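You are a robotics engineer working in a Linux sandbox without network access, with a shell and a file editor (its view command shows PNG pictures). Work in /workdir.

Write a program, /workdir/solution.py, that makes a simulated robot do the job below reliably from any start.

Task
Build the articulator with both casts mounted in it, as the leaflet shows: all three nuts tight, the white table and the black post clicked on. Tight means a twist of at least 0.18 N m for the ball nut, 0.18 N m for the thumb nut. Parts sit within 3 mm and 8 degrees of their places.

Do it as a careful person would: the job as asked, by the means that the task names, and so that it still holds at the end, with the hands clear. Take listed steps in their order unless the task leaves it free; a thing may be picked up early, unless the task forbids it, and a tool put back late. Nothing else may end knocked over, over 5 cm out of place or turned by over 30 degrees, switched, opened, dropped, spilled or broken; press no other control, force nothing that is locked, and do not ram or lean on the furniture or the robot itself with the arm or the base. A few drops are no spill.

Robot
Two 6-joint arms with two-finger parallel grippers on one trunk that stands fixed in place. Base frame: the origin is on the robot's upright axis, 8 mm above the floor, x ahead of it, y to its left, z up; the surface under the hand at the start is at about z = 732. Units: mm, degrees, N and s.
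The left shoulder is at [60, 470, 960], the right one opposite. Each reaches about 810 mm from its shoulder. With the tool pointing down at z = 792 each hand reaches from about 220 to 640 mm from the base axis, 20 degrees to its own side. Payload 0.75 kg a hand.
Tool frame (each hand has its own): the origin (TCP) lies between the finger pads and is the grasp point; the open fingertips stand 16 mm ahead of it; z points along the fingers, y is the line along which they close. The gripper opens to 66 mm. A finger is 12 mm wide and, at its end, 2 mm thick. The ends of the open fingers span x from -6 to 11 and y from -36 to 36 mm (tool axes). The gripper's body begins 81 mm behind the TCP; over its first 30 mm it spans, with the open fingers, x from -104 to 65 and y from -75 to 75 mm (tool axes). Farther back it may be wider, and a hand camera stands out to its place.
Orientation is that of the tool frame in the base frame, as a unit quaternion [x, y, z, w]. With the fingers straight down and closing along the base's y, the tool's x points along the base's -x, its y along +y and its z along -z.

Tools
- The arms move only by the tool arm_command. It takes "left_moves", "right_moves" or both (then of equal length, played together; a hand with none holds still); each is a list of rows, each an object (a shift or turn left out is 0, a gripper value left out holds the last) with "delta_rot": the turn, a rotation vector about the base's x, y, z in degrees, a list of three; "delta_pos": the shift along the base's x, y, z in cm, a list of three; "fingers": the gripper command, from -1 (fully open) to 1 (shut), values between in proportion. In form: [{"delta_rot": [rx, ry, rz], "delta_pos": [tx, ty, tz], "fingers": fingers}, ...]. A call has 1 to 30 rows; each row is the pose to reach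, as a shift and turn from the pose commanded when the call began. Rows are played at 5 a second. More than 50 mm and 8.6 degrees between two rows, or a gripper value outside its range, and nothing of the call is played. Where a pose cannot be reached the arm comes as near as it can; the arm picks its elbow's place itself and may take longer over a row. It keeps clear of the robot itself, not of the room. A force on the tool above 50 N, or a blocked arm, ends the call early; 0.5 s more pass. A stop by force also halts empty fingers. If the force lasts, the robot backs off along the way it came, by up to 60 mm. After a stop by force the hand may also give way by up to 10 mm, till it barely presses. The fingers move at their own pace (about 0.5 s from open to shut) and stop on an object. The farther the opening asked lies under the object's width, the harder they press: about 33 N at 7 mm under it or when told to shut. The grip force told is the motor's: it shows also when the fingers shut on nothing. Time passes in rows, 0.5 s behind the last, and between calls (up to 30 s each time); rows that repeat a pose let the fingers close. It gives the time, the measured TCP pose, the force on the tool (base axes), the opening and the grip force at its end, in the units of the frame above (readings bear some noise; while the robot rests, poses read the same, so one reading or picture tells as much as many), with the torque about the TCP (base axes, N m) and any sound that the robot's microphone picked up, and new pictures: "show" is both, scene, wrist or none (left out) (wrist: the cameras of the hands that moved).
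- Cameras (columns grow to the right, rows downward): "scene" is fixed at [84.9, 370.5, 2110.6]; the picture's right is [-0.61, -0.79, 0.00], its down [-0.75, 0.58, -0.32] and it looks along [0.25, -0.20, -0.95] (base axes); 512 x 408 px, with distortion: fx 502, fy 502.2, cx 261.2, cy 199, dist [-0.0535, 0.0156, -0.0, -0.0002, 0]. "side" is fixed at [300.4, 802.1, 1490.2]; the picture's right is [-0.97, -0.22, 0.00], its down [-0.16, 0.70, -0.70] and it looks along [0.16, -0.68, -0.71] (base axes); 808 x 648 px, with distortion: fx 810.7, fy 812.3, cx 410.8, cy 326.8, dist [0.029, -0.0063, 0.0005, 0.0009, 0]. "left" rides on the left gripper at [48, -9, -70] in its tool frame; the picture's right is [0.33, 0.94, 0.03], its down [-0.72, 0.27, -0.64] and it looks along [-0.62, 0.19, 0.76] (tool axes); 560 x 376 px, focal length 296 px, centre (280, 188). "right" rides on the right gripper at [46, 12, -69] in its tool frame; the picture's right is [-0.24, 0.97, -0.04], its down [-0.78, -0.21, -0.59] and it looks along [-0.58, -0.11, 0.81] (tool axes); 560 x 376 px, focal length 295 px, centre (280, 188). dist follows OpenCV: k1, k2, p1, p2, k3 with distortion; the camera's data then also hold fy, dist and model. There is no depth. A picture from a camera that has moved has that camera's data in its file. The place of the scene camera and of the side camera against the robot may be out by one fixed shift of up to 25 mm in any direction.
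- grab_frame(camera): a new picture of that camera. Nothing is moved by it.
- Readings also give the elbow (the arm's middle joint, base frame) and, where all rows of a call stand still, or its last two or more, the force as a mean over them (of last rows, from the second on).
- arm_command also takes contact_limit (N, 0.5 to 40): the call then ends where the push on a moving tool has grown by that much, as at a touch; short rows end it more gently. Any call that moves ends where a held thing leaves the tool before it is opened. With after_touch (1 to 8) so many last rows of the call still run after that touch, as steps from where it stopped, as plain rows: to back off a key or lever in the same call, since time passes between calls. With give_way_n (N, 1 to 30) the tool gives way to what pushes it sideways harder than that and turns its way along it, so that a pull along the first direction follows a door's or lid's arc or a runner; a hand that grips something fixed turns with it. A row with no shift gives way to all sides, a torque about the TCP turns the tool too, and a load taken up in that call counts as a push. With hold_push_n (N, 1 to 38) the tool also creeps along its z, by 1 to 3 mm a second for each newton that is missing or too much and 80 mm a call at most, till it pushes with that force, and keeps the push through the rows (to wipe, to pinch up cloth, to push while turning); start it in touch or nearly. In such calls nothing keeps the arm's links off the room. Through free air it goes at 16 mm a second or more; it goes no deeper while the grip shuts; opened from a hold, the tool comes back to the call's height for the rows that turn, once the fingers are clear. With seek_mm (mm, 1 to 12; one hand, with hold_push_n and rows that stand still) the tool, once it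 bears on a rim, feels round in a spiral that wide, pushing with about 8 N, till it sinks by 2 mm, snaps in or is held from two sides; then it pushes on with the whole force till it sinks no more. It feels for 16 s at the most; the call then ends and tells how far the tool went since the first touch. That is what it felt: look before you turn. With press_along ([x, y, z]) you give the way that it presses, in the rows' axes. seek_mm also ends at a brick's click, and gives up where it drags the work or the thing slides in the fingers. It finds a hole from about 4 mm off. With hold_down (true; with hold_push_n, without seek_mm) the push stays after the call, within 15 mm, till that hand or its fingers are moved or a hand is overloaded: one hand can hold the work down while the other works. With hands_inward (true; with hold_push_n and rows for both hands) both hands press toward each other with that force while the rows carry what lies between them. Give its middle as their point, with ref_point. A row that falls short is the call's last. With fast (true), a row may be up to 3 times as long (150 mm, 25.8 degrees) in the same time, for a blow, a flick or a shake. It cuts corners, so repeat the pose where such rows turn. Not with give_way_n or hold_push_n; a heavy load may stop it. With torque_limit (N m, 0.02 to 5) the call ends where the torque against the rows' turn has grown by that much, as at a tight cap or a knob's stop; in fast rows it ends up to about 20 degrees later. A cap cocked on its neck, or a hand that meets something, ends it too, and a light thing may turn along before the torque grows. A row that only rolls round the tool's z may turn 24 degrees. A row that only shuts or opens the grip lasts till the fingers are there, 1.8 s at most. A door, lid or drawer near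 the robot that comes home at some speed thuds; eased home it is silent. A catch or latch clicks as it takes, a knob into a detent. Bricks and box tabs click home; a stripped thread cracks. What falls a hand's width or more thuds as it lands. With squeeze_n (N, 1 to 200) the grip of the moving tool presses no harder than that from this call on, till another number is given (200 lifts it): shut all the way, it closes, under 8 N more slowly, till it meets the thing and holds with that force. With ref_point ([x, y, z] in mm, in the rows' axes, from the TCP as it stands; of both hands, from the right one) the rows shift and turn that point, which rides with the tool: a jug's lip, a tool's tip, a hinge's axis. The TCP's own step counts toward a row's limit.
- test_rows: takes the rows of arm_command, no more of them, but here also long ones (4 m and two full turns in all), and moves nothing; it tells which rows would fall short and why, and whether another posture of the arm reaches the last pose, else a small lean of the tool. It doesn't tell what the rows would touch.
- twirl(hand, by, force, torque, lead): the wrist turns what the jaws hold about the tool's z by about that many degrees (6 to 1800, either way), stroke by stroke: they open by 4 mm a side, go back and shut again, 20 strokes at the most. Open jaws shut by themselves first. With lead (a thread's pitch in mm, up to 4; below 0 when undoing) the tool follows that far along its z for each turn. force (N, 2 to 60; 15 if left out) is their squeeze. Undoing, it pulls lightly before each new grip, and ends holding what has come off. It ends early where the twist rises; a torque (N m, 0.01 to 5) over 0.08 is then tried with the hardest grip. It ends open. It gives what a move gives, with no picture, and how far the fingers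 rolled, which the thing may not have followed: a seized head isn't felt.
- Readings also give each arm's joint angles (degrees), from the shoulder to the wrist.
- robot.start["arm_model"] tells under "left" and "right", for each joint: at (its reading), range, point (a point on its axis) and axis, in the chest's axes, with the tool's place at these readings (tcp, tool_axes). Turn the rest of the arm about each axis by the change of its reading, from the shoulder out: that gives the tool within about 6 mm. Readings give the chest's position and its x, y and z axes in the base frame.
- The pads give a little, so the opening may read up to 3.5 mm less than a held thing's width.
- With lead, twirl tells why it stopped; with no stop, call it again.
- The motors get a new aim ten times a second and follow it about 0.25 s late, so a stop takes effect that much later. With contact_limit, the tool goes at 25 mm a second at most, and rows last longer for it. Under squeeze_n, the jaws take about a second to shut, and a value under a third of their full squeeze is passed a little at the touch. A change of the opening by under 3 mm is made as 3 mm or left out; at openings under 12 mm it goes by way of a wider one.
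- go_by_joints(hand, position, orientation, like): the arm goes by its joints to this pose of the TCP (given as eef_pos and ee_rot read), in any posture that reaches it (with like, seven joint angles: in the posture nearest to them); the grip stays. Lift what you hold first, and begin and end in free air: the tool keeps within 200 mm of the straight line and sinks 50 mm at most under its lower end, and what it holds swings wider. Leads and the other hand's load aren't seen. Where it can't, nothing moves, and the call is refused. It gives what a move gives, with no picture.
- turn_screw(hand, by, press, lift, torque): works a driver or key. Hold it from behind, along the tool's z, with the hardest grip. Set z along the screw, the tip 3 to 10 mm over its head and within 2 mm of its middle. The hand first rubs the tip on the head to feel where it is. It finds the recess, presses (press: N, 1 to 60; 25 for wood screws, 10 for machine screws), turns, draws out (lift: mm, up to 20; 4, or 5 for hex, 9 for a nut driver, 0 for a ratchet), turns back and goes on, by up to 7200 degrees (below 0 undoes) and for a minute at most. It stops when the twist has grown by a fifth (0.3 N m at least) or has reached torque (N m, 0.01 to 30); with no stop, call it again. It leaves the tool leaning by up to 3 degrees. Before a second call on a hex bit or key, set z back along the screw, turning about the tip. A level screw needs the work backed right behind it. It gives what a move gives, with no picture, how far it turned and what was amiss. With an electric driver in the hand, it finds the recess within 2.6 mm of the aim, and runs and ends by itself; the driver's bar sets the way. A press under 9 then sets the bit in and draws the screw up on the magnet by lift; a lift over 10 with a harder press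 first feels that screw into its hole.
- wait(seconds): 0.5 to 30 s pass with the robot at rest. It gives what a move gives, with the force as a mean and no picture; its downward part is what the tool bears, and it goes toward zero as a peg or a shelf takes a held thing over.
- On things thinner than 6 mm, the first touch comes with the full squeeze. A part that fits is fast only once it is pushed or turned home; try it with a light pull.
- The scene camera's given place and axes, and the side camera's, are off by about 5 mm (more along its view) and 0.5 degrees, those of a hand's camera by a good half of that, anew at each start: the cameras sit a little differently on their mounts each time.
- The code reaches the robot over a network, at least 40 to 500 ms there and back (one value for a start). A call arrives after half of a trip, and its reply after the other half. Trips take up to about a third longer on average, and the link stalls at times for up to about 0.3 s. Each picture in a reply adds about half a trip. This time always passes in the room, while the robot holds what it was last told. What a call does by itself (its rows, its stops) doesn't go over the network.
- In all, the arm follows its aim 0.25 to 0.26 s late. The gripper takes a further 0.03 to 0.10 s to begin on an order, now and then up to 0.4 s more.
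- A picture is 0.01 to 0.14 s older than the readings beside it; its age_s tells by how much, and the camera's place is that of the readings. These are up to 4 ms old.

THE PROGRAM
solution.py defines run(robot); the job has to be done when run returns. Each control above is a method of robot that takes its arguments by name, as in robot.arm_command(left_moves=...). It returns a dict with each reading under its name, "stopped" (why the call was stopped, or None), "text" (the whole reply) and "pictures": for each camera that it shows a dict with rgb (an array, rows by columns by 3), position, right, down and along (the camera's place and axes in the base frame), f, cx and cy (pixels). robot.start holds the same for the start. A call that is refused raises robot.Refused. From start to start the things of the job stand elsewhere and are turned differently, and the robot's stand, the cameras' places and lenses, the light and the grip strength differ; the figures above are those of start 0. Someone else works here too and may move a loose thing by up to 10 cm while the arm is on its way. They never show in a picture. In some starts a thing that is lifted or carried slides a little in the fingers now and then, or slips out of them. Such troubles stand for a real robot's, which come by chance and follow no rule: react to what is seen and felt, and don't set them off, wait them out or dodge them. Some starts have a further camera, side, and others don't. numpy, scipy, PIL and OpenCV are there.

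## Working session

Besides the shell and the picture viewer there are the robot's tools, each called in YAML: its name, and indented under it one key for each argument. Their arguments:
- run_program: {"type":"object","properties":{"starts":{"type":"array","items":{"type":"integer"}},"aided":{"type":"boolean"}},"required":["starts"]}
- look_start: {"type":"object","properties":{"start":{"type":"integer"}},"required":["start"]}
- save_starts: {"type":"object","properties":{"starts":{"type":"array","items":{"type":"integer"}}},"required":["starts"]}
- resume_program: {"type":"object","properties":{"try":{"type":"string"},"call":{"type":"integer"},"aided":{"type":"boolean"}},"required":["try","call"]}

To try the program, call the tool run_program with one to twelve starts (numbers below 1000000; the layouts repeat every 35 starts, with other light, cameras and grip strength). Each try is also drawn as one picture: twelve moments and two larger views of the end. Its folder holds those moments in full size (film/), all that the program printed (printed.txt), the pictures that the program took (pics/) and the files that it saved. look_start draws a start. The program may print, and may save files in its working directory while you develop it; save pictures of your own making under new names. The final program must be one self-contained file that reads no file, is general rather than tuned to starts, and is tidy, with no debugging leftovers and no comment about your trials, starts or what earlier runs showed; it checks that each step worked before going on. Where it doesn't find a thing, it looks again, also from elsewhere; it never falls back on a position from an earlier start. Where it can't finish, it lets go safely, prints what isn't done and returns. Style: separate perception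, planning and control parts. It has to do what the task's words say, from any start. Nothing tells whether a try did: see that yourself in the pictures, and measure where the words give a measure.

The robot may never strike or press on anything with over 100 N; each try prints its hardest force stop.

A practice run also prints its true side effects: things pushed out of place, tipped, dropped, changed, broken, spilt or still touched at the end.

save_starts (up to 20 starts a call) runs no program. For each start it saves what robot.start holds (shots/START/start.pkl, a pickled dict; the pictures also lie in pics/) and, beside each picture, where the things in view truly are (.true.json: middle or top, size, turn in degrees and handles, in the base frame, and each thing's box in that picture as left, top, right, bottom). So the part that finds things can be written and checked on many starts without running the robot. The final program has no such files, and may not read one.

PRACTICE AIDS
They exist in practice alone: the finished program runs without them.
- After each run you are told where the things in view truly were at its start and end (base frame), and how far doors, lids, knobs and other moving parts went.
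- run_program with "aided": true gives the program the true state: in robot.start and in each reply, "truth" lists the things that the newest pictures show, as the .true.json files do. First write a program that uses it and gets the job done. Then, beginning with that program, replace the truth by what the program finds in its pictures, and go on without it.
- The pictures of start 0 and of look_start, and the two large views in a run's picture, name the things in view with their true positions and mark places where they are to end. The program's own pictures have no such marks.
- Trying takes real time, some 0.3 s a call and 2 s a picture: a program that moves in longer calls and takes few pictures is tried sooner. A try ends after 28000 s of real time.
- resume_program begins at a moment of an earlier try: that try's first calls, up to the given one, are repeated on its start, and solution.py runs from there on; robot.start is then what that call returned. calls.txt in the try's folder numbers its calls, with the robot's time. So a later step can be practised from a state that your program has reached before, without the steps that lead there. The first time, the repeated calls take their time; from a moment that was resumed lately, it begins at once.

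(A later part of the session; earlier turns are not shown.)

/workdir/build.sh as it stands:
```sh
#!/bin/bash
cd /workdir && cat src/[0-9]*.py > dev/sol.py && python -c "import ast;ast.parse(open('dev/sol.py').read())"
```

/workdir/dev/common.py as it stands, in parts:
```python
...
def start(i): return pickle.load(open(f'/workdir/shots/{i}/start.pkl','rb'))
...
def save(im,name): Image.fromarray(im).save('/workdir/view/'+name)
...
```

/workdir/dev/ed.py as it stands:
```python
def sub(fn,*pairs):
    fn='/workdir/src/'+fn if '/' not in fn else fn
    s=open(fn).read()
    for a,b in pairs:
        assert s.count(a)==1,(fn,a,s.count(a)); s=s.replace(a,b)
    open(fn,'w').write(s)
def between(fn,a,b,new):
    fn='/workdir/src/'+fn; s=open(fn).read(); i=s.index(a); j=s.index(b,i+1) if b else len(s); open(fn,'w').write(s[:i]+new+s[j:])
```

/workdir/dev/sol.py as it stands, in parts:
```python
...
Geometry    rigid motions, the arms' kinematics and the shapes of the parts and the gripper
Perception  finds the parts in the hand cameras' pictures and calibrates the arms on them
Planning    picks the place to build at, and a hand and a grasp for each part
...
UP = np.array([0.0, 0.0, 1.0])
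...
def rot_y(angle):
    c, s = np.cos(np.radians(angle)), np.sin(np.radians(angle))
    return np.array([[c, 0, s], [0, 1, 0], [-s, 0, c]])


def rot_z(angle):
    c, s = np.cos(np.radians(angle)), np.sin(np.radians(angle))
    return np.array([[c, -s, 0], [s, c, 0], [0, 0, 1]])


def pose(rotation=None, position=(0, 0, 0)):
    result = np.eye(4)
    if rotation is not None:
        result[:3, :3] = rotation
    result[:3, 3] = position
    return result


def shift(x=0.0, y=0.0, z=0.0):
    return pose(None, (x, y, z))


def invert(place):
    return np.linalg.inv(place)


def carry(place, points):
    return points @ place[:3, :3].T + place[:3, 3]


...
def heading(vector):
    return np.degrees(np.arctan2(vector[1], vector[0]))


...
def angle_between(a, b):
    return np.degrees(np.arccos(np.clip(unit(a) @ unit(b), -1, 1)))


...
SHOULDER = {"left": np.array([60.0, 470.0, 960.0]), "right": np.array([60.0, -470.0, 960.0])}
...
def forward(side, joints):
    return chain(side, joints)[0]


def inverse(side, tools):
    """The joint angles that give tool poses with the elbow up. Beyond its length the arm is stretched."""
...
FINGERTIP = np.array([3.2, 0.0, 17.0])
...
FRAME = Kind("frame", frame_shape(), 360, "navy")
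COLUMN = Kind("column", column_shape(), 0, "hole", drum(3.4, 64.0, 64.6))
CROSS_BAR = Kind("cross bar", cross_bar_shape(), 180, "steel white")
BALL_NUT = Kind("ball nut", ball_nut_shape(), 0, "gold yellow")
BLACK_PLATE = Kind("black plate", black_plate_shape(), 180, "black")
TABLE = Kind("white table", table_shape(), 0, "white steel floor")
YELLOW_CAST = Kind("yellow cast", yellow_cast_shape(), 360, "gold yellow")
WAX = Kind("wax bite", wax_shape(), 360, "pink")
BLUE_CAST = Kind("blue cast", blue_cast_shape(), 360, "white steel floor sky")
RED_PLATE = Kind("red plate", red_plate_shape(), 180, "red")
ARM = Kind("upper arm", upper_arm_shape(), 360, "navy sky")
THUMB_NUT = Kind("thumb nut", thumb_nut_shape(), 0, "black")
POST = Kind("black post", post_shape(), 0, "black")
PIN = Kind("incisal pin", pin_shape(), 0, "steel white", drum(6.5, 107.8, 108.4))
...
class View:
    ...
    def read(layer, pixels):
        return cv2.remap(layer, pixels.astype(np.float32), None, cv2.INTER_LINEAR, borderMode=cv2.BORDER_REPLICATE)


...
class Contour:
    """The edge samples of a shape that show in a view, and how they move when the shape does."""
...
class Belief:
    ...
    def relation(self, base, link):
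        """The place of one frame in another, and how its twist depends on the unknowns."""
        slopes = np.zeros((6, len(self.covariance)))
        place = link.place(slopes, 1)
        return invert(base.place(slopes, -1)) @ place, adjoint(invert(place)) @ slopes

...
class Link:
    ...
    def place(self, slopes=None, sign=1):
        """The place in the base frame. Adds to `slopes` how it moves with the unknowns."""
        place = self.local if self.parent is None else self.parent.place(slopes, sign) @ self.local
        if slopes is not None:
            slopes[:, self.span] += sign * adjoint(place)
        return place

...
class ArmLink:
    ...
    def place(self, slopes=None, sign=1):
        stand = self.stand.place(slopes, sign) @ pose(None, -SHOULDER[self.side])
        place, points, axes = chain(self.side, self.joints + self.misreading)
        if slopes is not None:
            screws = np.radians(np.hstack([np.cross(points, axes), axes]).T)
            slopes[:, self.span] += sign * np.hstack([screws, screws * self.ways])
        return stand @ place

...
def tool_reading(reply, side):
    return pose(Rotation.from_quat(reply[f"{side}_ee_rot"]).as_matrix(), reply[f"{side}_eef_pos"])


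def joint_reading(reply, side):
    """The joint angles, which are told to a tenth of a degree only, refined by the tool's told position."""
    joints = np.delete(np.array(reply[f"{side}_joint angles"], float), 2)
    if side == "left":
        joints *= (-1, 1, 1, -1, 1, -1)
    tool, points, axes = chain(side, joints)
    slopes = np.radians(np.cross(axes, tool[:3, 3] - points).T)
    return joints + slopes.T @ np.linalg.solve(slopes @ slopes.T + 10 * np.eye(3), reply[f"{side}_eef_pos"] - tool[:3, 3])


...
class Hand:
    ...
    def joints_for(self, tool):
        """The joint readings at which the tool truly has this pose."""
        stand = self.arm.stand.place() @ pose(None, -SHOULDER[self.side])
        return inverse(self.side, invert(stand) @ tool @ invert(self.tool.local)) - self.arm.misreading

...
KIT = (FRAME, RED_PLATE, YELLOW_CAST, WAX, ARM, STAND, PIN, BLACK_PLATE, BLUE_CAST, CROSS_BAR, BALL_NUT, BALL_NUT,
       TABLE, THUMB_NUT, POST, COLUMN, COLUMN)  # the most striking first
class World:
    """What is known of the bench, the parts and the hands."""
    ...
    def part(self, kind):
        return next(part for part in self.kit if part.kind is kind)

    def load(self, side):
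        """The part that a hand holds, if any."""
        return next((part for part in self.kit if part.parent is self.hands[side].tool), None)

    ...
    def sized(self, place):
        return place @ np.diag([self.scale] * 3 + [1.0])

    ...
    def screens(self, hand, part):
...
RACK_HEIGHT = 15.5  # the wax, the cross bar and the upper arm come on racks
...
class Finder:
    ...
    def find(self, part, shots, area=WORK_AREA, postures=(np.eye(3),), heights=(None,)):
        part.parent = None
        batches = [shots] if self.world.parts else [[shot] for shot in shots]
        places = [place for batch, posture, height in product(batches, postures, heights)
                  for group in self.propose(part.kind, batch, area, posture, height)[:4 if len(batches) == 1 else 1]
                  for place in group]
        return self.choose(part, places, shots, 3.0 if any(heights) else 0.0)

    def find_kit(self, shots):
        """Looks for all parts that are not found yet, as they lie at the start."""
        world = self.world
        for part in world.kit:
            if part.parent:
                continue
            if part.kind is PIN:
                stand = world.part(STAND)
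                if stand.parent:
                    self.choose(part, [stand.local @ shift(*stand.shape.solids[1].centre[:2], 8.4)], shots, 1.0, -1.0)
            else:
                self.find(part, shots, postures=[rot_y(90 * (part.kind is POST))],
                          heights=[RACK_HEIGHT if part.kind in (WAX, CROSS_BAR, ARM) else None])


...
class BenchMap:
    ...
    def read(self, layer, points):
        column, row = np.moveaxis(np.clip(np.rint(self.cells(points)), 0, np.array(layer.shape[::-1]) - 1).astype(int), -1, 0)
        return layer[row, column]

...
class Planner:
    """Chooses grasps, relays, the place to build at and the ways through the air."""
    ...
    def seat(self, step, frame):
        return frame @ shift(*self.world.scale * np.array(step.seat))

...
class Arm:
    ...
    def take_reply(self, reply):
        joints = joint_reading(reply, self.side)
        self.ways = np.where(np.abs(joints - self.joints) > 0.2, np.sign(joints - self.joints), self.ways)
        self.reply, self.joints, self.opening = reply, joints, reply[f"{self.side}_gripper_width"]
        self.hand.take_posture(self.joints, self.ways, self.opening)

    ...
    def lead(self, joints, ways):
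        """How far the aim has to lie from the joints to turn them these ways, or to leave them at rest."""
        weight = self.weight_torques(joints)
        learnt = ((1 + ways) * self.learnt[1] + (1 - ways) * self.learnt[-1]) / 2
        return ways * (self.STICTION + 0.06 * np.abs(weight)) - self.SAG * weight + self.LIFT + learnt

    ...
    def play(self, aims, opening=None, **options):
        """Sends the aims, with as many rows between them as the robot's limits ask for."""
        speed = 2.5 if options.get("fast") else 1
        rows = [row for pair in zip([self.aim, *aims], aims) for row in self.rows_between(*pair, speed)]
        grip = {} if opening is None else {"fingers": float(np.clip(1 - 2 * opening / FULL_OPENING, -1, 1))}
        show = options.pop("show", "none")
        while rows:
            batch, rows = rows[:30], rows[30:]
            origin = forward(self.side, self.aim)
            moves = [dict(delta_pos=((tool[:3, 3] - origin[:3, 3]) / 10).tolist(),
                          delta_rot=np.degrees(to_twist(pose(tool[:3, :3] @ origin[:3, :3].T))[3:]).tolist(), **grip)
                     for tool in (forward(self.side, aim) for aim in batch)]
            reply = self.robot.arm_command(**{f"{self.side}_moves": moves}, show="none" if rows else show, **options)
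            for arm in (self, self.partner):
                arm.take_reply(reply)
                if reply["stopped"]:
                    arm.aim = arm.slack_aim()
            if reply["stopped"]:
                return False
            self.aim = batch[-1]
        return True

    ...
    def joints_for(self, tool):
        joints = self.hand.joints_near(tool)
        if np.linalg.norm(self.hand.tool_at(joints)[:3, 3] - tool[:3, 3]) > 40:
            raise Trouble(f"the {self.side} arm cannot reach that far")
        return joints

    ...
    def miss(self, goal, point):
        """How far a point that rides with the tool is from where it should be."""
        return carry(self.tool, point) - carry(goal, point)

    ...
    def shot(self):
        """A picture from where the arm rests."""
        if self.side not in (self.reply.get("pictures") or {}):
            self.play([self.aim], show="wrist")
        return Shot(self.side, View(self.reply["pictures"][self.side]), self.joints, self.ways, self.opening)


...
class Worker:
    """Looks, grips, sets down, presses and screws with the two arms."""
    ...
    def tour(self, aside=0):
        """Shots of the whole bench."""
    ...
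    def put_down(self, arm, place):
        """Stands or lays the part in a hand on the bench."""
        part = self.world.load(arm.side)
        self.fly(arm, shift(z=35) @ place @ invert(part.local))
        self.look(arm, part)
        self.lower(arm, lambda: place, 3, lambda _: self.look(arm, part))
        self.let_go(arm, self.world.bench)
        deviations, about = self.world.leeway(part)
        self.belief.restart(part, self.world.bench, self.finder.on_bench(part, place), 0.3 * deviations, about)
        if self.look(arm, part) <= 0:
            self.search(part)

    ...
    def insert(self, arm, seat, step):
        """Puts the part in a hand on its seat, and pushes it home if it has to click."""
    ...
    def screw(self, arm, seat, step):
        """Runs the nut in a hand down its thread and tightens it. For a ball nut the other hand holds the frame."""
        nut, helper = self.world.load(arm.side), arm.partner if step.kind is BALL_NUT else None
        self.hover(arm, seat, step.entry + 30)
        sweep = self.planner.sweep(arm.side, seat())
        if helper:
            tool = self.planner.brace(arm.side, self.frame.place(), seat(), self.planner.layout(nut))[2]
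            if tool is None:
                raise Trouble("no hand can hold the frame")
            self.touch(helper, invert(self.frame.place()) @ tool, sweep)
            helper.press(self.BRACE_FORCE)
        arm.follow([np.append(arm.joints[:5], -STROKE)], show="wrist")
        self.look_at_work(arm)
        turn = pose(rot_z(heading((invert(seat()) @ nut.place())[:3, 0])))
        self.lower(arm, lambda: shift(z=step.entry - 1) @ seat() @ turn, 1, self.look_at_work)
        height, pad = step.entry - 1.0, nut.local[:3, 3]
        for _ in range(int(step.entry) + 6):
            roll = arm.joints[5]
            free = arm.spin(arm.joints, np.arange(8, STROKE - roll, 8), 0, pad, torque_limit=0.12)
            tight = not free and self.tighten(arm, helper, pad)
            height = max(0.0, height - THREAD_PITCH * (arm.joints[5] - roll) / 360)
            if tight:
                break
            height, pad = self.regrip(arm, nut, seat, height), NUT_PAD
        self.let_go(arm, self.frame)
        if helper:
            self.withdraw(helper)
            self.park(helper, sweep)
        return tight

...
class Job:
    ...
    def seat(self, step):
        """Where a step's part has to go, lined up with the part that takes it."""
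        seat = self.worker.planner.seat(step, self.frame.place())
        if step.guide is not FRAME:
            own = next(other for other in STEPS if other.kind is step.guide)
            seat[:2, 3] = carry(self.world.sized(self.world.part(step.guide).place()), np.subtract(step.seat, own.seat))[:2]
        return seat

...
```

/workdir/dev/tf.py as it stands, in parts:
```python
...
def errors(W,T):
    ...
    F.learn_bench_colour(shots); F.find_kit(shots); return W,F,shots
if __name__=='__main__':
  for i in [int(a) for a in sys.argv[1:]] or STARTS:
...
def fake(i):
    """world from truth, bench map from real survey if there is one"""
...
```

```bash
cd /workdir/dev && cat > t1.py <<'E'
from ed import *
sub('9_skills.py',("self.finder.on_bench(part, place)","invert(self.world.bench.place()) @ place"))
sub('6_find.py',('''    def find_kit(self''','''    def find_again(self, part, shots, area):
        """Looks for a part that has been moved or has fallen."""
        heights = (None, RACK_HEIGHT) if part.kind in (WAX, CROSS_BAR, ARM) else (None,)
        postures = [np.eye(3), rot_y(90)] if part.kind is POST else [np.eye(3)]
        return self.find(part, shots, area, postures, heights)

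    def find_kit(self'''))
E
python t1.py; cat > hx.py <<'E'
"""dev harness: logging, pickling, resume"""
import sol,pickle,copyreg,time,os,traceback,glob
from sol import *
from PIL import Image
np.set_printoptions(precision=1,suppress=True,linewidth=250)
KIND={'articulator frame':FRAME,'upper arm':ARM,'cross bar':CROSS_BAR,'black mounting plate':BLACK_PLATE,'red mounting plate':RED_PLATE,'wax bite':WAX,'yellow mounted cast':YELLOW_CAST,'blue mounted cast':BLUE_CAST,'pin table':TABLE,'thumb nut':THUMB_NUT,'ball nut':BALL_NUT,'column':COLUMN,'prop post':POST,'incisal pin':PIN}
def kind_of(n): return next(k for k in KIT if k.name==n)
def shape_of(n): return kind_of(n).shape
sol.kind_of=kind_of; sol.shape_of=shape_of; kind_of.__module__=shape_of.__module__='sol'
copyreg.pickle(Kind,lambda k:(kind_of,(k.name,))); copyreg.pickle(Shape,lambda s:(shape_of,(next(k.name for k in KIT if k.shape is s),)))
class S: n=0; job=None; depth=0; pic=0; truth=[]; shots=[]
def log(*a): print(f'{S.n:4d}'+' '*S.depth,*a,file=open('log.txt','a'))
def f(v): return '('+' '.join(f'{x:.1f}' for x in v)+')'
def extra(r):
    t=r['text'].split('chest axes')[-1].strip().split('\n')[1:]
    return ' | '.join(l for l in t if l.strip() and 'mean force' not in l and '.png' not in l and not l.startswith(('pictures','truth')))[:300]
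class Rob:
    def __init__(s,r): s.r=r; s.start=r.start; s.Refused=r.Refused
    def arm_command(s,**kw):
        r=s.r.arm_command(**kw); S.n+=1
        if r.get('pictures') and 'truth' in r: S.truth=r['truth']
        e=extra(r)
        if r['stopped'] or e: log('!!',r['stopped'] or '',e)
        return r
def state(p):
    W=S.job.world; F=W.part(FRAME); P=p.place(); c=carry(W.sized(P),p.shape.centre)
    o=f'bel {f(c)} y{heading(P[:3,0]):.0f} t{angle_between(P[:3,2],UP):.1f}'
    T=[t for t in S.truth if KIND.get(t['name']) is p.kind]
    if T:
        t=min(T,key=lambda t:np.linalg.norm(t['centre']-c)); o+=f" | true-bel {f(t['centre']-c)} y{t['yaw']:.0f} t{t.get('tilt',0):.0f}"
        tf=[t for t in S.truth if KIND.get(t['name']) is FRAME]
        if tf and p.parent is F:
            tf=tf[0]; o+=' inframe '+f((rot_z(tf['yaw']).T@(np.array(t['centre'])-tf['centre'])+(0,0,tf['size'][2]/2-t['size'][2]/2))/W.scale+(F.shape.centre-p.shape.centre)*(1,1,0))
    if p.parent is F: o+=' loc '+f(p.local[:3,3]/W.scale)
    return o
def overlay(arm,parts,tag):
    W=S.job.world; sh=arm.shot(); im=cv2.resize((255*(arm.reply['pictures'][arm.side]['rgb']/255.)**.7).astype(np.uint8),None,fx=2,fy=2,interpolation=cv2.INTER_CUBIC)
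    for p in parts:
        c=Contour(sh.view,p.shape,W.belief.relation(arm.hand.camera,p)[0],W.scale,W.screens(arm.hand,p))
        for u in np.round(c.pixels*2+.5).astype(int): im[u[1]:u[1]+2,u[0]:u[0]+2]=(255,0,255)
    Image.fromarray(im).save(f'o{S.n:04d}_{tag}.jpg',quality=88)
def wrap_(cls,name,after=None,before=None,indent=False):
    fn=getattr(cls,name)
    def g(self,*a,**k):
        if before: before(self,*a,**k)
        S.depth+=indent
        try: r=fn(self,*a,**k)
        except Trouble as e:
            if not hasattr(e,'told'): e.told=1; log('TROUBLE',e)
            raise
        finally: S.depth-=indent
        if after: after(self,r,*a,**k)
        return r
    setattr(cls,name,g)
def dump(tag):
    j=S.job; A=j.worker.arms.values(); r=next(iter(A)).robot
    for a in A: a.robot=None
    pickle.dump(j,open(f's{S.n}.pkl','wb'))
    for a in A: a.robot=r
    log('DUMP',tag,'t',max(a.reply['time_s'] for a in A),'real',round(time.time()-S.t0))
def ft(a): return f"F{f(a.reply[a.side+'_ft_force'])} T{a.reply[a.side+'_torque'][2]} w{a.opening} tip{f(carry(a.tool,FINGERTIP))}"
def tool(T): return f'lean {np.degrees(np.arctan2(-T[2,0],-T[2,2])):.0f} tilt {np.degrees(np.arcsin(T[2,1])):.0f}'
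def install():
    for n in ('search','put_down','hover','insert','push_home','touch','screw','recover','let_go','tighten','tour'):
        if hasattr(Worker,n): wrap_(Worker,n,before=lambda s,*a,n=n,**k:log(n),indent=True)
    wrap_(Worker,'pick',before=lambda s,a,p,g:log('pick',a.side,p.kind.name,tool(p.place()@g.tool),'q',a.hand.joints_for(p.place()@g.tool).round()),indent=True)
    wrap_(Worker,'look',lambda s,r,a,p,*_,**k:(log(f'look {p.kind.name} {r:.2f}',state(p)),overlay(a,[p],p.kind.name.split()[0])))
    def law(s,r,a,*_,**k):
        p=s.world.load(a.side); log('work',r,state(s.frame),*(['\n'+' '*(9+S.depth),state(p)] if p else [])); overlay(a,[s.frame]+[q for q in s.world.parts if q is p or q.parent is s.frame],'work')
    wrap_(Worker,'look_at_work',law)
    wrap_(Worker,'lower',lambda s,r,a,pl,*_,**k:log('lower',r,f(s.world.load(a.side).place()[:3,3]-pl()[:3,3]),tool(a.tool),ft(a)))
    wrap_(Worker,'close_on',lambda s,r,a,p,g:log('shut',round(g.width,1),ft(a)))
    wrap_(Arm,'settle',lambda a,r,g,p,*_,**k:log('settle',f(a.miss(g,p))))
    wrap_(Arm,'press',lambda a,r,F,*_,**k:log('press',a.side,F,ft(a)))
    wrap_(Arm,'spin',lambda a,r,*_,**k:log('spin',r,round(a.joints[5]),ft(a)))
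    wrap_(Job,'mount',before=lambda j,p,st:dump('== '+st.kind.name))
    wrap_(Job,'place_frame',before=lambda j:dump('== frame'))
    wrap_(Arm,'shot',lambda a,r:S.shots.append((a.side,a.reply['pictures'][a.side],a.joints,a.ways,a.opening)) if not S.job.worker.planner else 0)
    def sv(s,r): pickle.dump((S.start,S.shots),open('survey.pkl','wb')); S.shots=[]; log('scale',round(s.world.scale,3),'bench',round(s.world.bench_height,1),*[a.hand.arm.errors[:6] for a in s.arms.values()])
    wrap_(Worker,'survey',sv)
def main(robot,steps=99):
    S.t0=time.time(); install(); R=Rob(robot); S.start=robot.start; init=Job.__init__
    def make(j,r):
        S.job=j
        if robot.start['time_s']>1:
            fn=open('/workdir/dev/resume.txt').read().strip(); S.n=int(os.path.basename(fn)[1:-4]); vars(j).update(vars(pickle.load(open(fn,'rb'))))
            for a in j.worker.arms.values(): a.robot=r
        else: init(j,r)
    Job.__init__=make
    def stop(j,p,st):
        if len(j.mounted)>=steps or os.path.exists('/workdir/STOP'): raise KeyboardInterrupt
    wrap_(Job,'mount',before=stop)
    try: sol.run(R); log('END',len(S.job.mounted),'real',round(time.time()-S.t0))
    except KeyboardInterrupt: dump('stop')
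    except Exception: log('CRASH',traceback.format_exc()[-1200:]); print('CRASH')
    if S.shots: pickle.dump((S.start,S.shots),open('survey.pkl','wb'))
E
cat > ../solution.py <<'E'
import sys; sys.path.insert(0,'/workdir/dev')
import hx
def run(robot):
    hx.Job.ATTEMPTS=2
    hx.main(robot)
E
cat > mock.py <<'E'
# kinematic stand-in for crash checks
import sys,os
from tf import *
import hx
from common import start
class Mock:
    class Refused(Exception): pass
    def __init__(s,i):
        s.start=start(i); s.q={h:joint_reading(s.start,h) for h in SHOULDER}; s.C={h:shift(z=9)@forward(h,s.q[h]) for h in SHOULDER}; s.w={h:66. for h in SHOULDER}; s.n=s.rows=s.k=0; s.warn=set()
    def reply(s,hs=()):
        o=dict(s.start); o['text']=''; o['stopped']=None; o['pictures']={h:dict(s.start['pictures'][h],rgb=s.start['pictures'][h]['rgb']*0) for h in hs}; s.n+=1
        for h in SHOULDER:
            a=hx.S.job.worker.arms[h]; aim=inverse(h,s.C[h]); q=s.q[h]
            for _ in range(4): q=np.clip(s.q[h],aim-a.lead(q,np.ones(6)),aim-a.lead(q,-np.ones(6)))
            s.q[h]=q; T=forward(h,q)
            o[h+'_eef_pos']=T[:3,3]; o[h+'_ee_rot']=Rotation.from_matrix(T[:3,:3]).as_quat(); o[h+'_gripper_width']=s.w[h]; o[h+'_torque']=[0,0,.4]
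            o[h+'_joint angles']=np.insert(q*((-1,1,1,-1,1,-1) if h=='left' else 1),2,0)
        return o
    def arm_command(s,show='none',**kw):
        hs=[h for h in SHOULDER if h+'_moves' in kw]
        for h in SHOULDER: s.C[h]=forward(h,hx.S.job.worker.arms[h].aim)
        for h in hs:
            M=[dict()]+kw[h+'_moves']; k=3 if kw.get('fast') else 1; assert len(M)<=31; C=s.C[h]
            for a,r in zip(M,M[1:]):
                Rr=[Rotation.from_rotvec(r.get('delta_rot',[0,0,0]),degrees=True) for r in (a,r)]
                assert np.degrees((Rr[0].inv()*Rr[1]).magnitude())<8.6*k and np.linalg.norm(np.subtract(a.get('delta_pos',0),r.get('delta_pos',0)))<5*k
                s.C[h]=pose(Rr[1].as_matrix()@C[:3,:3],C[:3,3]+10*np.array(r['delta_pos'])); q=inverse(h,s.C[h])
                if (q[1]>71.5 or q[2]<17 or q[4]>127 or abs(q[5])>176 or abs(q[3])>130 or q[4]<12) and s.n//8 not in s.warn: s.warn.add(s.n//8); print('LIMIT',s.n,h,q.round())
            if 'fingers' in r: s.w[h]=max(33*(1-r['fingers']),getattr(s,'held',0))
        o=s.reply(hs if show!='none' else ())
        if 'torque_limit' in kw:
            s.k+=1
            if s.k%3==0: o['stopped']='torque'
        return o
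if __name__=='__main__':
    os.makedirs('/tmp/mock',exist_ok=True); os.chdir('/tmp/mock'); os.system('rm -f /tmp/mock/*'); i=int(sys.argv[1]); m=Mock(i); W,B=fake(i)
    sol.World=lambda st:W
    def survey(s): sol.World=World; s.tour(); s.planner=Planner(W,B)
    Worker.survey=survey; World.see=lambda *a,**k:0.2; hx.overlay=lambda *a:0
    co=Worker.close_on
    def close(s,a,p,g): m.held=g.width-1; co(s,a,p,g); m.held=0
    Worker.close_on=close
    def check(j,a,p,st): p.local=j.worker.planner.seat(st,np.eye(4)); ck(j,a,p,st)
    ck=Job.check; Job.check=check
    hx.main(m); print('ok',m.n,m.rows); os.system('grep -A14 CRASH log.txt')
E
cd ..; ./build.sh; cd dev; export OPENBLAS_NUM_THREADS=1; time python mock.py 0;  python mock.py 6
```

```text
 176 CRASH  last):
  File "/workdir/dev/hx.py", line 93, in main
    try: sol.run(R); log('END',len(S.job.mounted),'real',round(time.time()-S.t0))
         ~~~~~~~^^^
  File "/workdir/dev/sol.py", line 2121, in run
    job.worker.finish()
    ~~~~~~~~~~~~~~~~~^^
  File "/workdir/dev/sol.py", line 2018, in finish
    self.recover()
    ~~~~~~~~~~~~^^
  File "/workdir/dev/hx.py", line 47, in g
    try: r=fn(self,*a,**k)
           ~~^^^^^^^^^^^^^
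  File "/workdir/dev/sol.py", line 2011, in recover
    self.withdraw(arm)
LIMIT 167 left [-67.  72.  52.   1.  64.  -8.]
LIMIT 168 left [-67.  74.  52.   1.  63.  -8.]
Trying again: the left arm cannot reach that far.
Giving up: the left arm cannot reach that far. Not done: white table, yellow cast, wax bite, blue cast, red plate, upper arm, thumb nut, black post, incisal pin.
CRASH
ok 176 0
The articulator is built.
ok 324 0
real	0m11.502s
user	0m11.321s
sys	0m0.173s
```

```bash
cd /workdir/dev; export OPENBLAS_NUM_THREADS=1; python mock.py 0 >/dev/null; grep -B22 -m1 TROUBLE /tmp/mock/log.txt | cut -c1-150
```

```text
 154 look black plate 0.20 bel (310.0 -30.0 754.0) y-15 t0.0 loc (0.0 0.0 13.3)
 154 DUMP == white table t 0.0 real 10
 154 pick left white table lean 8 tilt 0 q [ -57.   30.  112.   13.   39. -107.]
 156  look white table 0.20 bel (290.0 163.0 739.2) y175 t0.0
 157  look white table 0.20 bel (290.0 163.0 739.2) y175 t0.0
 158  settle (0.3 -0.5 0.3)
 159  shut 29.0 F(0.2 -0.4 0.0) T0.4 w28.0 tip(290.7 163.0 736.4)
 160  look white table 0.20 bel (290.3 162.7 769.1) y175 t0.0
 160 insert
 160  hover
 161   work True bel (309.5 -31.7 781.9) y-15 t0.0 
            bel (297.3 -81.0 792.0) y75 t0.2
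 162  work True bel (309.5 -31.7 781.9) y-15 t0.0 
           bel (296.2 -82.6 763.5) y75 t0.1
 162  settle (0.4 0.2 1.0)
 164  lower True (-0.0 -0.0 -2.5) lean 8 tilt -0 F(0.2 -0.4 0.0) T0.4 w28.0 tip(296.1 -83.3 747.2)
 164  push_home
 165   press left 12 F(0.2 -0.4 0.0) T0.4 w28.0 tip(291.3 -72.0 721.9)
 166   press left 22 F(0.2 -0.4 0.0) T0.4 w28.0 tip(281.9 -49.6 678.3)
 167   press left 30 F(0.2 -0.4 0.0) T0.4 w28.0 tip(268.1 -16.7 625.4)
 168   press left 36 F(0.2 -0.4 0.0) T0.4 w28.0 tip(251.4 22.9 571.2)
 168  let_go
 170   TROUBLE the left arm cannot reach that far
```

run_program:
  starts: [0,6,12]
  aided: true

```text
start 0: the program ran to its end; ended at 304 s after 106 calls; force stops 0; side effects: none; picture: runs/025_start0/film.png
truly, at the start (base frame, mm): articulator frame middle [446.0, 88.0, 782.0], turned -96.0 degrees; column middle [417.0, 413.0, 765.0], turned -156.0 degrees; column middle [331.0, 430.0, 765.0], turned -33.0 degrees; cross bar middle [581.0, 294.0, 753.0], turned 71.0 degrees; black mounting plate middle [574.0, -53.0, 740.0], turned -112.0 degrees; yellow mounted cast middle [635.0, -157.0, 751.0], turned -31.0 degrees; wax bite middle [536.0, -166.0, 752.0], turned -98.0 degrees; blue mounted cast middle [371.0, -95.0, 754.0], turned 174.0 degrees; red mounting plate middle [589.0, 48.0, 747.0], turned -54.0 degrees; upper arm middle [484.0, 305.0, 758.0], turned -104.0 degrees; incisal pin middle [397.0, 198.0, 797.0], turned -70.0 degrees; ball nut middle [337.0, 75.0, 746.0], turned 117.0 degrees; ball nut middle [286.0, 73.0, 746.0], turned -61.0 degrees; pin table middle [290.0, 163.0, 739.0], turned 175.0 degrees; thumb nut middle [450.0, -74.0, 740.0], turned 59.0 degrees; prop post middle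 [542.0, 405.0, 739.0], turned 141.0 degrees
truly, at the end (base frame, mm): articulator frame middle [396.0, 56.0, 782.0], turned -1.0 degrees; column middle [344.0, 113.0, 781.0], turned -142.0 degrees; column middle [450.0, 111.0, 781.0], turned -35.0 degrees; cross bar middle [403.0, 78.0, 753.0], turned -11.0 degrees; black mounting plate middle [574.0, -53.0, 740.0], turned -112.0 degrees; yellow mounted cast middle [635.0, -157.0, 751.0], turned -31.0 degrees; wax bite middle [536.0, -166.0, 752.0], turned -98.0 degrees; blue mounted cast middle [371.0, -95.0, 754.0], turned 174.0 degrees; red mounting plate middle [589.0, 48.0, 747.0], turned -54.0 degrees; upper arm middle [484.0, 305.0, 758.0], turned -104.0 degrees; incisal pin middle [397.0, 198.0, 797.0], turned -70.0 degrees; ball nut middle [337.0, 74.0, 746.0], turned 117.0 degrees; ball nut middle [286.0, 73.0, 746.0], turned -61.0 degrees; pin table middle [290.0, 163.0, 739.0], turned 175.0 degrees; thumb nut middle [450.0, -74.0, 740.0], turned 59.0 degrees; prop post middle [542.0, 405.0, 739.0], turned 141.0 degrees
Trying again: the cross bar does not sit right.
Giving up: the cross bar has been moved. Not done: cross bar, ball nut, ball nut, black plate, white table, yellow cast, wax bite, blue cast, red plate, upper arm, thumb nut, black post, incisal pin.

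start 6: the program ran to its end; ended at 1266 s after 528 calls; force stops 0; side effects: none; picture: runs/025_start6/film.png
truly, at the start (base frame, mm): articulator frame middle [424.0, 122.0, 783.0], turned -107.0 degrees; column middle [413.0, 501.0, 766.0], turned 77.0 degrees; column middle [482.0, 431.0, 766.0], turned -135.0 degrees; cross bar middle [581.0, 309.0, 755.0], turned -115.0 degrees; black mounting plate middle [298.0, -141.0, 741.0], turned 46.0 degrees; yellow mounted cast middle [389.0, -120.0, 751.0], turned -6.0 degrees; wax bite middle [352.0, -248.0, 754.0], turned -89.0 degrees; blue mounted cast middle [562.0, -55.0, 754.0], turned -164.0 degrees; red mounting plate middle [538.0, -195.0, 747.0], turned -33.0 degrees; upper arm middle [438.0, 325.0, 761.0], turned 24.0 degrees; incisal pin middle [360.0, 233.0, 798.0], turned -84.0 degrees; ball nut middle [294.0, 423.0, 746.0], turned 24.0 degrees; ball nut middle [253.0, 339.0, 746.0], turned -177.0 degrees; pin table middle [257.0, 259.0, 740.0], turned -175.0 degrees; thumb nut middle [284.0, -5.0, 740.0], turned 173.0 degrees; prop post middle [582.0, 131.0, 740.0], turned 115.0 degrees
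truly, at the end (base frame, mm): articulator frame middle [347.0, 81.0, 783.0], turned 0.0 degrees; column middle [400.0, 139.0, 781.0], turned 23.0 degrees; column middle [293.0, 138.0, 781.0], turned -97.0 degrees; cross bar middle [346.0, 138.0, 819.0], turned -180.0 degrees; black mounting plate middle [347.0, 84.0, 756.0], turned -180.0 degrees; yellow mounted cast middle [347.0, 83.0, 777.0], turned 0.0 degrees; wax bite middle [347.0, 84.0, 796.0], turned 0.0 degrees; blue mounted cast middle [347.0, 84.0, 818.0], turned -1.0 degrees; red mounting plate middle [347.0, 84.0, 848.0], turned -2.0 degrees; upper arm middle [347.0, 84.0, 854.0], turned 1.0 degrees; incisal pin middle [348.0, 30.0, 817.0], turned -73.0 degrees; ball nut middle [400.0, 138.0, 837.0], turned 74.0 degrees; ball nut middle [293.0, 138.0, 837.0], turned -153.0 degrees; pin table middle [347.0, 29.0, 755.0], turned 108.0 degrees; thumb nut middle [347.0, 84.0, 861.0], turned 18.0 degrees; prop post middle [347.0, 138.0, 872.0], turned 91.0 degrees
Trying again: the incisal pin does not sit right.
The articulator is built.

start 12: the program ran to its end; ended at 291 s after 126 calls; force stops 0; side effects: none; picture: runs/025_start12/film.png
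truly, at the start (base frame, mm): articulator frame middle [302.0, -95.0, 794.0], turned -42.0 degrees; column middle [648.0, 145.0, 777.0], turned -110.0 degrees; column middle [545.0, -5.0, 777.0], turned 119.0 degrees; cross bar middle [591.0, 118.0, 766.0], turned -95.0 degrees; black mounting plate middle [430.0, -279.0, 752.0], turned -100.0 degrees; yellow mounted cast middle [355.0, -404.0, 763.0], turned 141.0 degrees; wax bite middle [330.0, -307.0, 764.0], turned -97.0 degrees; blue mounted cast middle [251.0, -222.0, 766.0], turned -14.0 degrees; red mounting plate middle [402.0, -476.0, 759.0], turned -8.0 degrees; upper arm middle [481.0, 146.0, 771.0], turned -98.0 degrees; incisal pin middle [327.0, 99.0, 808.0], turned -85.0 degrees; ball nut middle [342.0, 352.0, 758.0], turned -92.0 degrees; ball nut middle [477.0, 349.0, 758.0], turned 121.0 degrees; pin table middle [540.0, -84.0, 751.0], turned 14.0 degrees; thumb nut middle [522.0, 268.0, 752.0], turned 10.0 degrees; prop post middle [309.0, 165.0, 761.0], turned 78.0 degrees
truly, at the end (base frame, mm): articulator frame middle [312.0, -21.0, 794.0], turned 75.0 degrees; column middle [273.0, 44.0, 792.0], turned -53.0 degrees; column middle [245.0, -57.0, 792.0], turned 174.0 degrees; cross bar middle [259.0, -6.0, 829.0], turned -105.0 degrees; black mounting plate middle [430.0, -279.0, 752.0], turned -100.0 degrees; yellow mounted cast middle [355.0, -404.0, 763.0], turned 141.0 degrees; wax bite middle [330.0, -307.0, 764.0], turned -97.0 degrees; blue mounted cast middle [251.0, -222.0, 766.0], turned -14.0 degrees; red mounting plate middle [402.0, -476.0, 759.0], turned -8.0 degrees; upper arm middle [481.0, 146.0, 771.0], turned -98.0 degrees; incisal pin middle [327.0, 99.0, 808.0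], turned -85.0 degrees; ball nut middle [342.0, 352.0, 758.0], turned -92.0 degrees; ball nut middle [477.0, 349.0, 758.0], turned 121.0 degrees; pin table middle [540.0, -84.0, 751.0], turned 14.0 degrees; thumb nut middle [522.0, 268.0, 752.0], turned 10.0 degrees; prop post middle [309.0, 165.0, 761.0], turned 78.0 degrees
Trying again: the cross bar does not sit right.
Giving up: the cross bar does not sit right. Not done: cross bar, ball nut, ball nut, black plate, white table, yellow cast, wax bite, blue cast, red plate, upper arm, thumb nut, black post, incisal pin.
```

View /workdir/runs/025_start6/film.png

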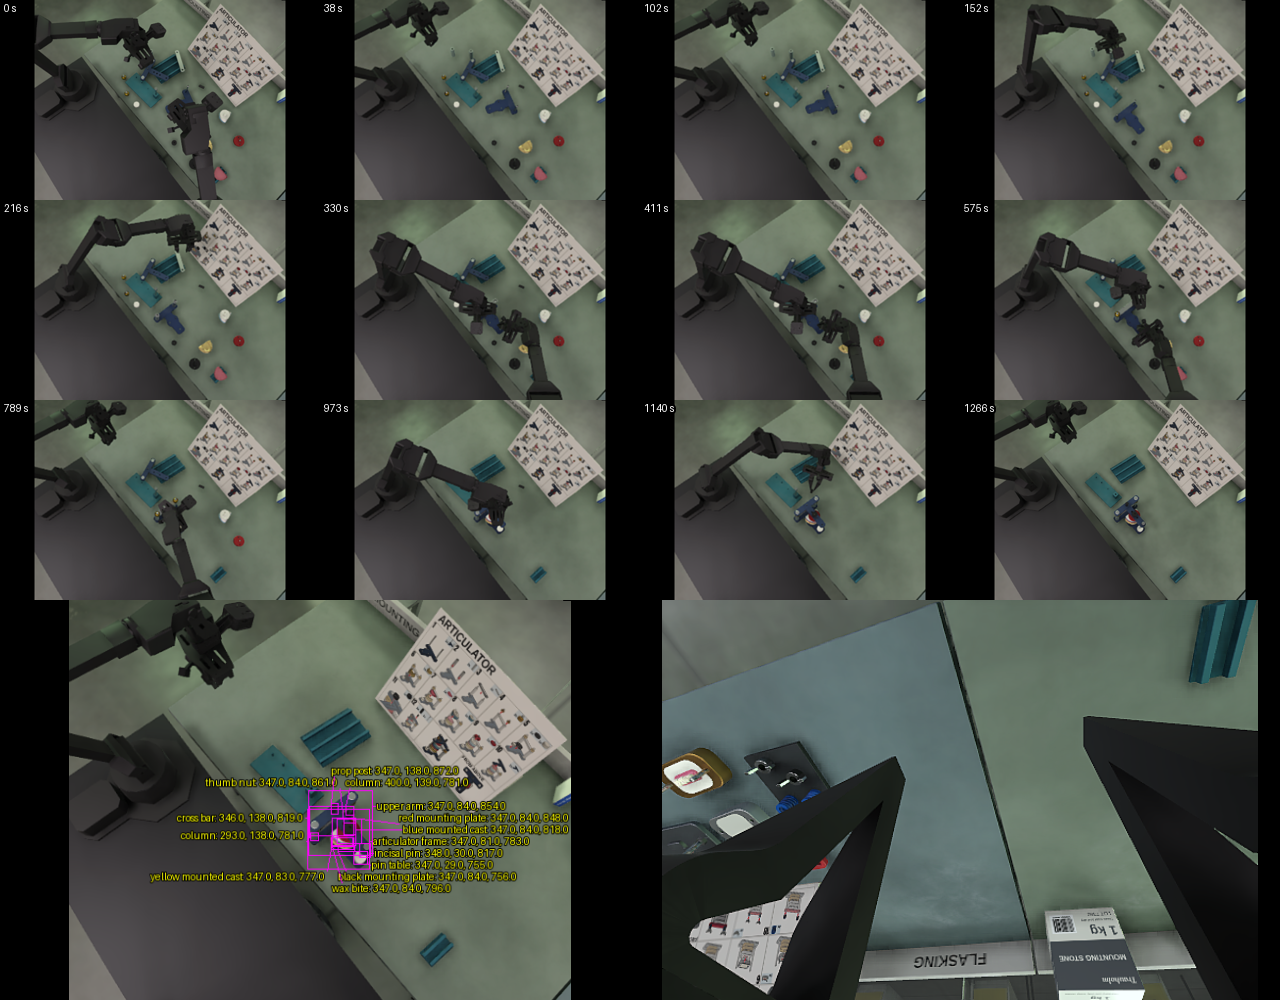

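```bash
cd /workdir; grep -v "^            \|work True" runs/025_start6/log.txt | awk '$1<125' | sed 's/  */ /g; s/true-bel/d/' | cut -c1-170 | head -90
```

```text
 0 tour
 22 scale 1.005 bench 733.0 [-0.9 0. -0.5 1.4 -1.1 2.1] [-1.1 0.1 0.1 2.1 -0.3 -0. ]
 22 DUMP == frame t 68.0 real 140
 22 pick left frame lean 0 tilt 0 q [-44. 43. 86. -1. 53. -30.]
 24 look frame 0.13 bel (428.2 118.7 782.9) y-108 t0.0 | d (-4.2 3.3 0.1) y-107 t0
 25 look frame 0.15 bel (428.2 118.6 783.2) y-108 t0.0 | d (-4.2 3.4 -0.2) y-107 t0
 26 settle (-0.1 0.6 -0.4)
 27 shut 41.8 F(1.2 1.4 3.4) T-0.04 w42.5 tip(398.1 128.5 736.3)
 28 look frame 0.11 bel (423.6 121.4 801.2) y-107 t1.2 | d (-3.6 4.6 -0.2) y-107 t1
 28 put_down
 29 look frame 0.11 bel (351.0 80.6 812.8) y-0 t0.4 | d (-4.0 3.4 -0.8) y1 t1
 30 look frame 0.11 bel (350.3 80.3 785.2) y0 t0.6 | d (-3.3 3.7 -0.2) y1 t1
 36 settle (-0.3 1.2 -2.8)
 37 lower True (0.3 -0.8 0.6) lean -1 tilt -0 F(-9.0 14.0 4.8) T0.05 w42.5 tip(350.1 46.3 736.4)
 37 let_go
 40 look frame 0.16 bel (350.0 77.9 782.6) y0 t0.0 | d (-4.0 3.1 0.4) y1 t0
 40 DUMP == column t 134.5 real 188
 40 pick left column lean 0 tilt 0 q [ -5. 30. 101. -1. 51. 97.]
 42 look column 0.56 bel (488.9 426.7 766.4) y-1 t0.0 | d (-6.9 4.3 -0.4) y-135 t0
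 43 look column 0.46 bel (488.8 426.8 766.4) y-0 t0.0 | d (-6.8 4.2 -0.4) y-135 t0
 46 settle (-0.3 0.7 -0.7)
 47 shut 19.4 F(4.5 -0.6 -0.3) T0.01 w17.6 tip(488.5 428.1 778.0)
 48 look column 0.17 bel (489.5 429.6 798.1) y-0 t0.5 | d (-6.5 3.4 -2.1) y-134 t1
 48 insert
 48 hover
 54 settle (0.3 0.2 0.7)
 56 lower True (-0.5 0.4 0.5) lean -0 tilt -1 F(0.4 -0.1 17.5) T0.01 w17.2 tip(296.5 133.8 792.9)
 56 let_go
 59 look column 0.33 bel (295.7 135.1 782.8) y31 t0.1 | d (-3.7 1.9 -1.8) y-97 t0 inframe (-52.8 54.9 14.9) loc (-53.7 56.0 17.0)
 59 DUMP == column t 175.4 real 219
 59 pick left column lean 0 tilt 0 q [ 5. 21. 117. -1. 43. 17.]
 60 look column 0.50 bel (419.9 497.2 766.5) y-0 t0.0 | d (-6.9 3.8 -0.5) y77 t0
 61 look column 0.43 bel (419.7 497.3 766.5) y-1 t0.0 | d (-6.7 3.7 -0.5) y77 t0
 63 settle (-0.2 0.3 0.3)
 64 shut 19.4 F(-7.3 -1.3 2.7) T0.04 w18.3 tip(419.5 497.6 779.1)
 65 look column 0.09 bel (419.4 498.1 796.5) y-1 t0.3 | d (-7.4 3.9 -0.5) y77 t1
 65 insert
 65 hover
 70 settle (-0.4 0.3 0.5)
 72 lower True (0.2 0.7 0.3) lean -1 tilt -0 F(1.2 -0.5 14.4) T-0.02 w18.3 tip(404.1 134.8 794.8)
 72 let_go
 75 look column 0.27 bel (403.3 135.4 782.9) y-60 t0.2 | d (-3.3 2.6 -1.9) y23 t0 inframe (53.8 54.0 14.9) loc (53.3 55.7 17.0)
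 75 DUMP == cross bar t 209.1 real 246
 75 pick left cross bar lean 0 tilt -2 q [-16. 52. 63. -1. 65. -84.]
 77 look cross bar 0.32 bel (586.8 304.0 754.0) y65 t1.7 | d (-5.8 5.0 1.0) y-115 t0
 78 look cross bar 0.28 bel (586.8 304.1 753.8) y65 t1.9 | d (-5.8 4.9 1.2) y-115 t0
 80 settle (-0.4 0.5 -0.5)
 81 shut 21.4 F(14.5 -4.6 -0.5) T-0.04 w20.7 tip(587.6 303.9 749.7)
 82 look cross bar 0.15 bel (588.2 303.1 781.1) y65 t1.9 | d (-6.2 4.9 0.9) y-114 t1
 82 insert
 82 hover
 84 settle (-0.1 0.0 0.1)
 86 lower True (-0.0 -0.3 -2.0) lean -0 tilt -1 F(-3.1 5.6 5.9) T-0.03 w20.7 tip(351.0 133.7 816.3)
 86 let_go
 89 look cross bar 0.23 bel (351.9 134.1 818.8) y1 t2.9 | d (-5.9 2.9 0.2) y-179 t0 inframe (-0.0 53.9 80.7) loc (1.7 54.7 80.0)
 89 DUMP == ball nut t 241.6 real 275
 89 pick left ball nut lean 0 tilt 0 q [-33. 15. 145. -1. 22. -6.]
 90 look ball nut 0.40 bel (258.5 336.3 747.0) y-1 t0.0 | d (-5.5 2.7 -1.0) y-177 t0
 91 look ball nut 0.34 bel (258.4 336.3 746.8) y-3 t0.0 | d (-5.4 2.7 -0.8) y-177 t0
 92 settle (-0.1 -0.4 -0.7)
 93 shut 25.0 F(-3.4 2.7 6.3) T-0.05 w24.2 tip(258.8 335.4 735.0)
 94 look ball nut 0.06 bel (258.6 334.7 776.9) y-2 t0.9 | d (-5.6 2.3 -0.9) y-177 t0
 94 screw
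 94 hover
 95 touch
 97 settle (0.4 -0.3 1.0)
 99 press right 20 F(-7.9 -8.7 26.5) T-0.21 w0.0 tip(352.4 46.2 750.0)
 101 settle (0.2 0.1 0.8)
 102 lower True (0.8 0.0 -0.2) lean 1 tilt 1 F(-3.6 6.3 5.5) T0.0 w23.8 tip(296.5 134.8 833.1)
 104 spin True 165 F(-1.6 1.8 -4.5) T0.1 w23.8 tip(296.1 134.8 831.7)
 108 look ball nut 0.17 bel (297.2 133.6 843.5) y15 t0.2 | d (-4.2 3.4 -0.5) y5 t0 inframe (-52.8 54.8 96.0) loc (-52.7 54.0 97.3)
 109 settle (-0.4 -0.4 0.9)
 110 shut 25.1 F(0.5 -1.1 4.4) T-0.05 w23.8 tip(297.0 132.3 833.1)
 112 spin True 163 F(3.9 -5.0 2.6) T0.05 w23.8 tip(298.2 132.9 831.9)
 116 look ball nut 0.18 bel (296.9 133.7 842.2) y15 t0.1 | d (-3.9 3.3 -0.2) y37 t0 inframe (-52.8 54.8 95.0) loc (-53.0 54.1 96.0)
 117 settle (-0.5 0.2 -0.6)
 118 shut 25.1 F(-2.9 1.8 4.4) T0.05 w23.8 tip(296.8 133.3 829.8)
 120 spin True 162 F(1.1 -0.2 -1.0) T0.1 w23.8 tip(297.2 133.4 828.9)
 124 look ball nut 0.18 bel (297.0 133.7 841.0) y15 t0.1 | d (-5.0 3.3 0.0) y69 t0 inframe (-53.7 54.8 94.0) loc (-52.9 54.1 94.8)
```

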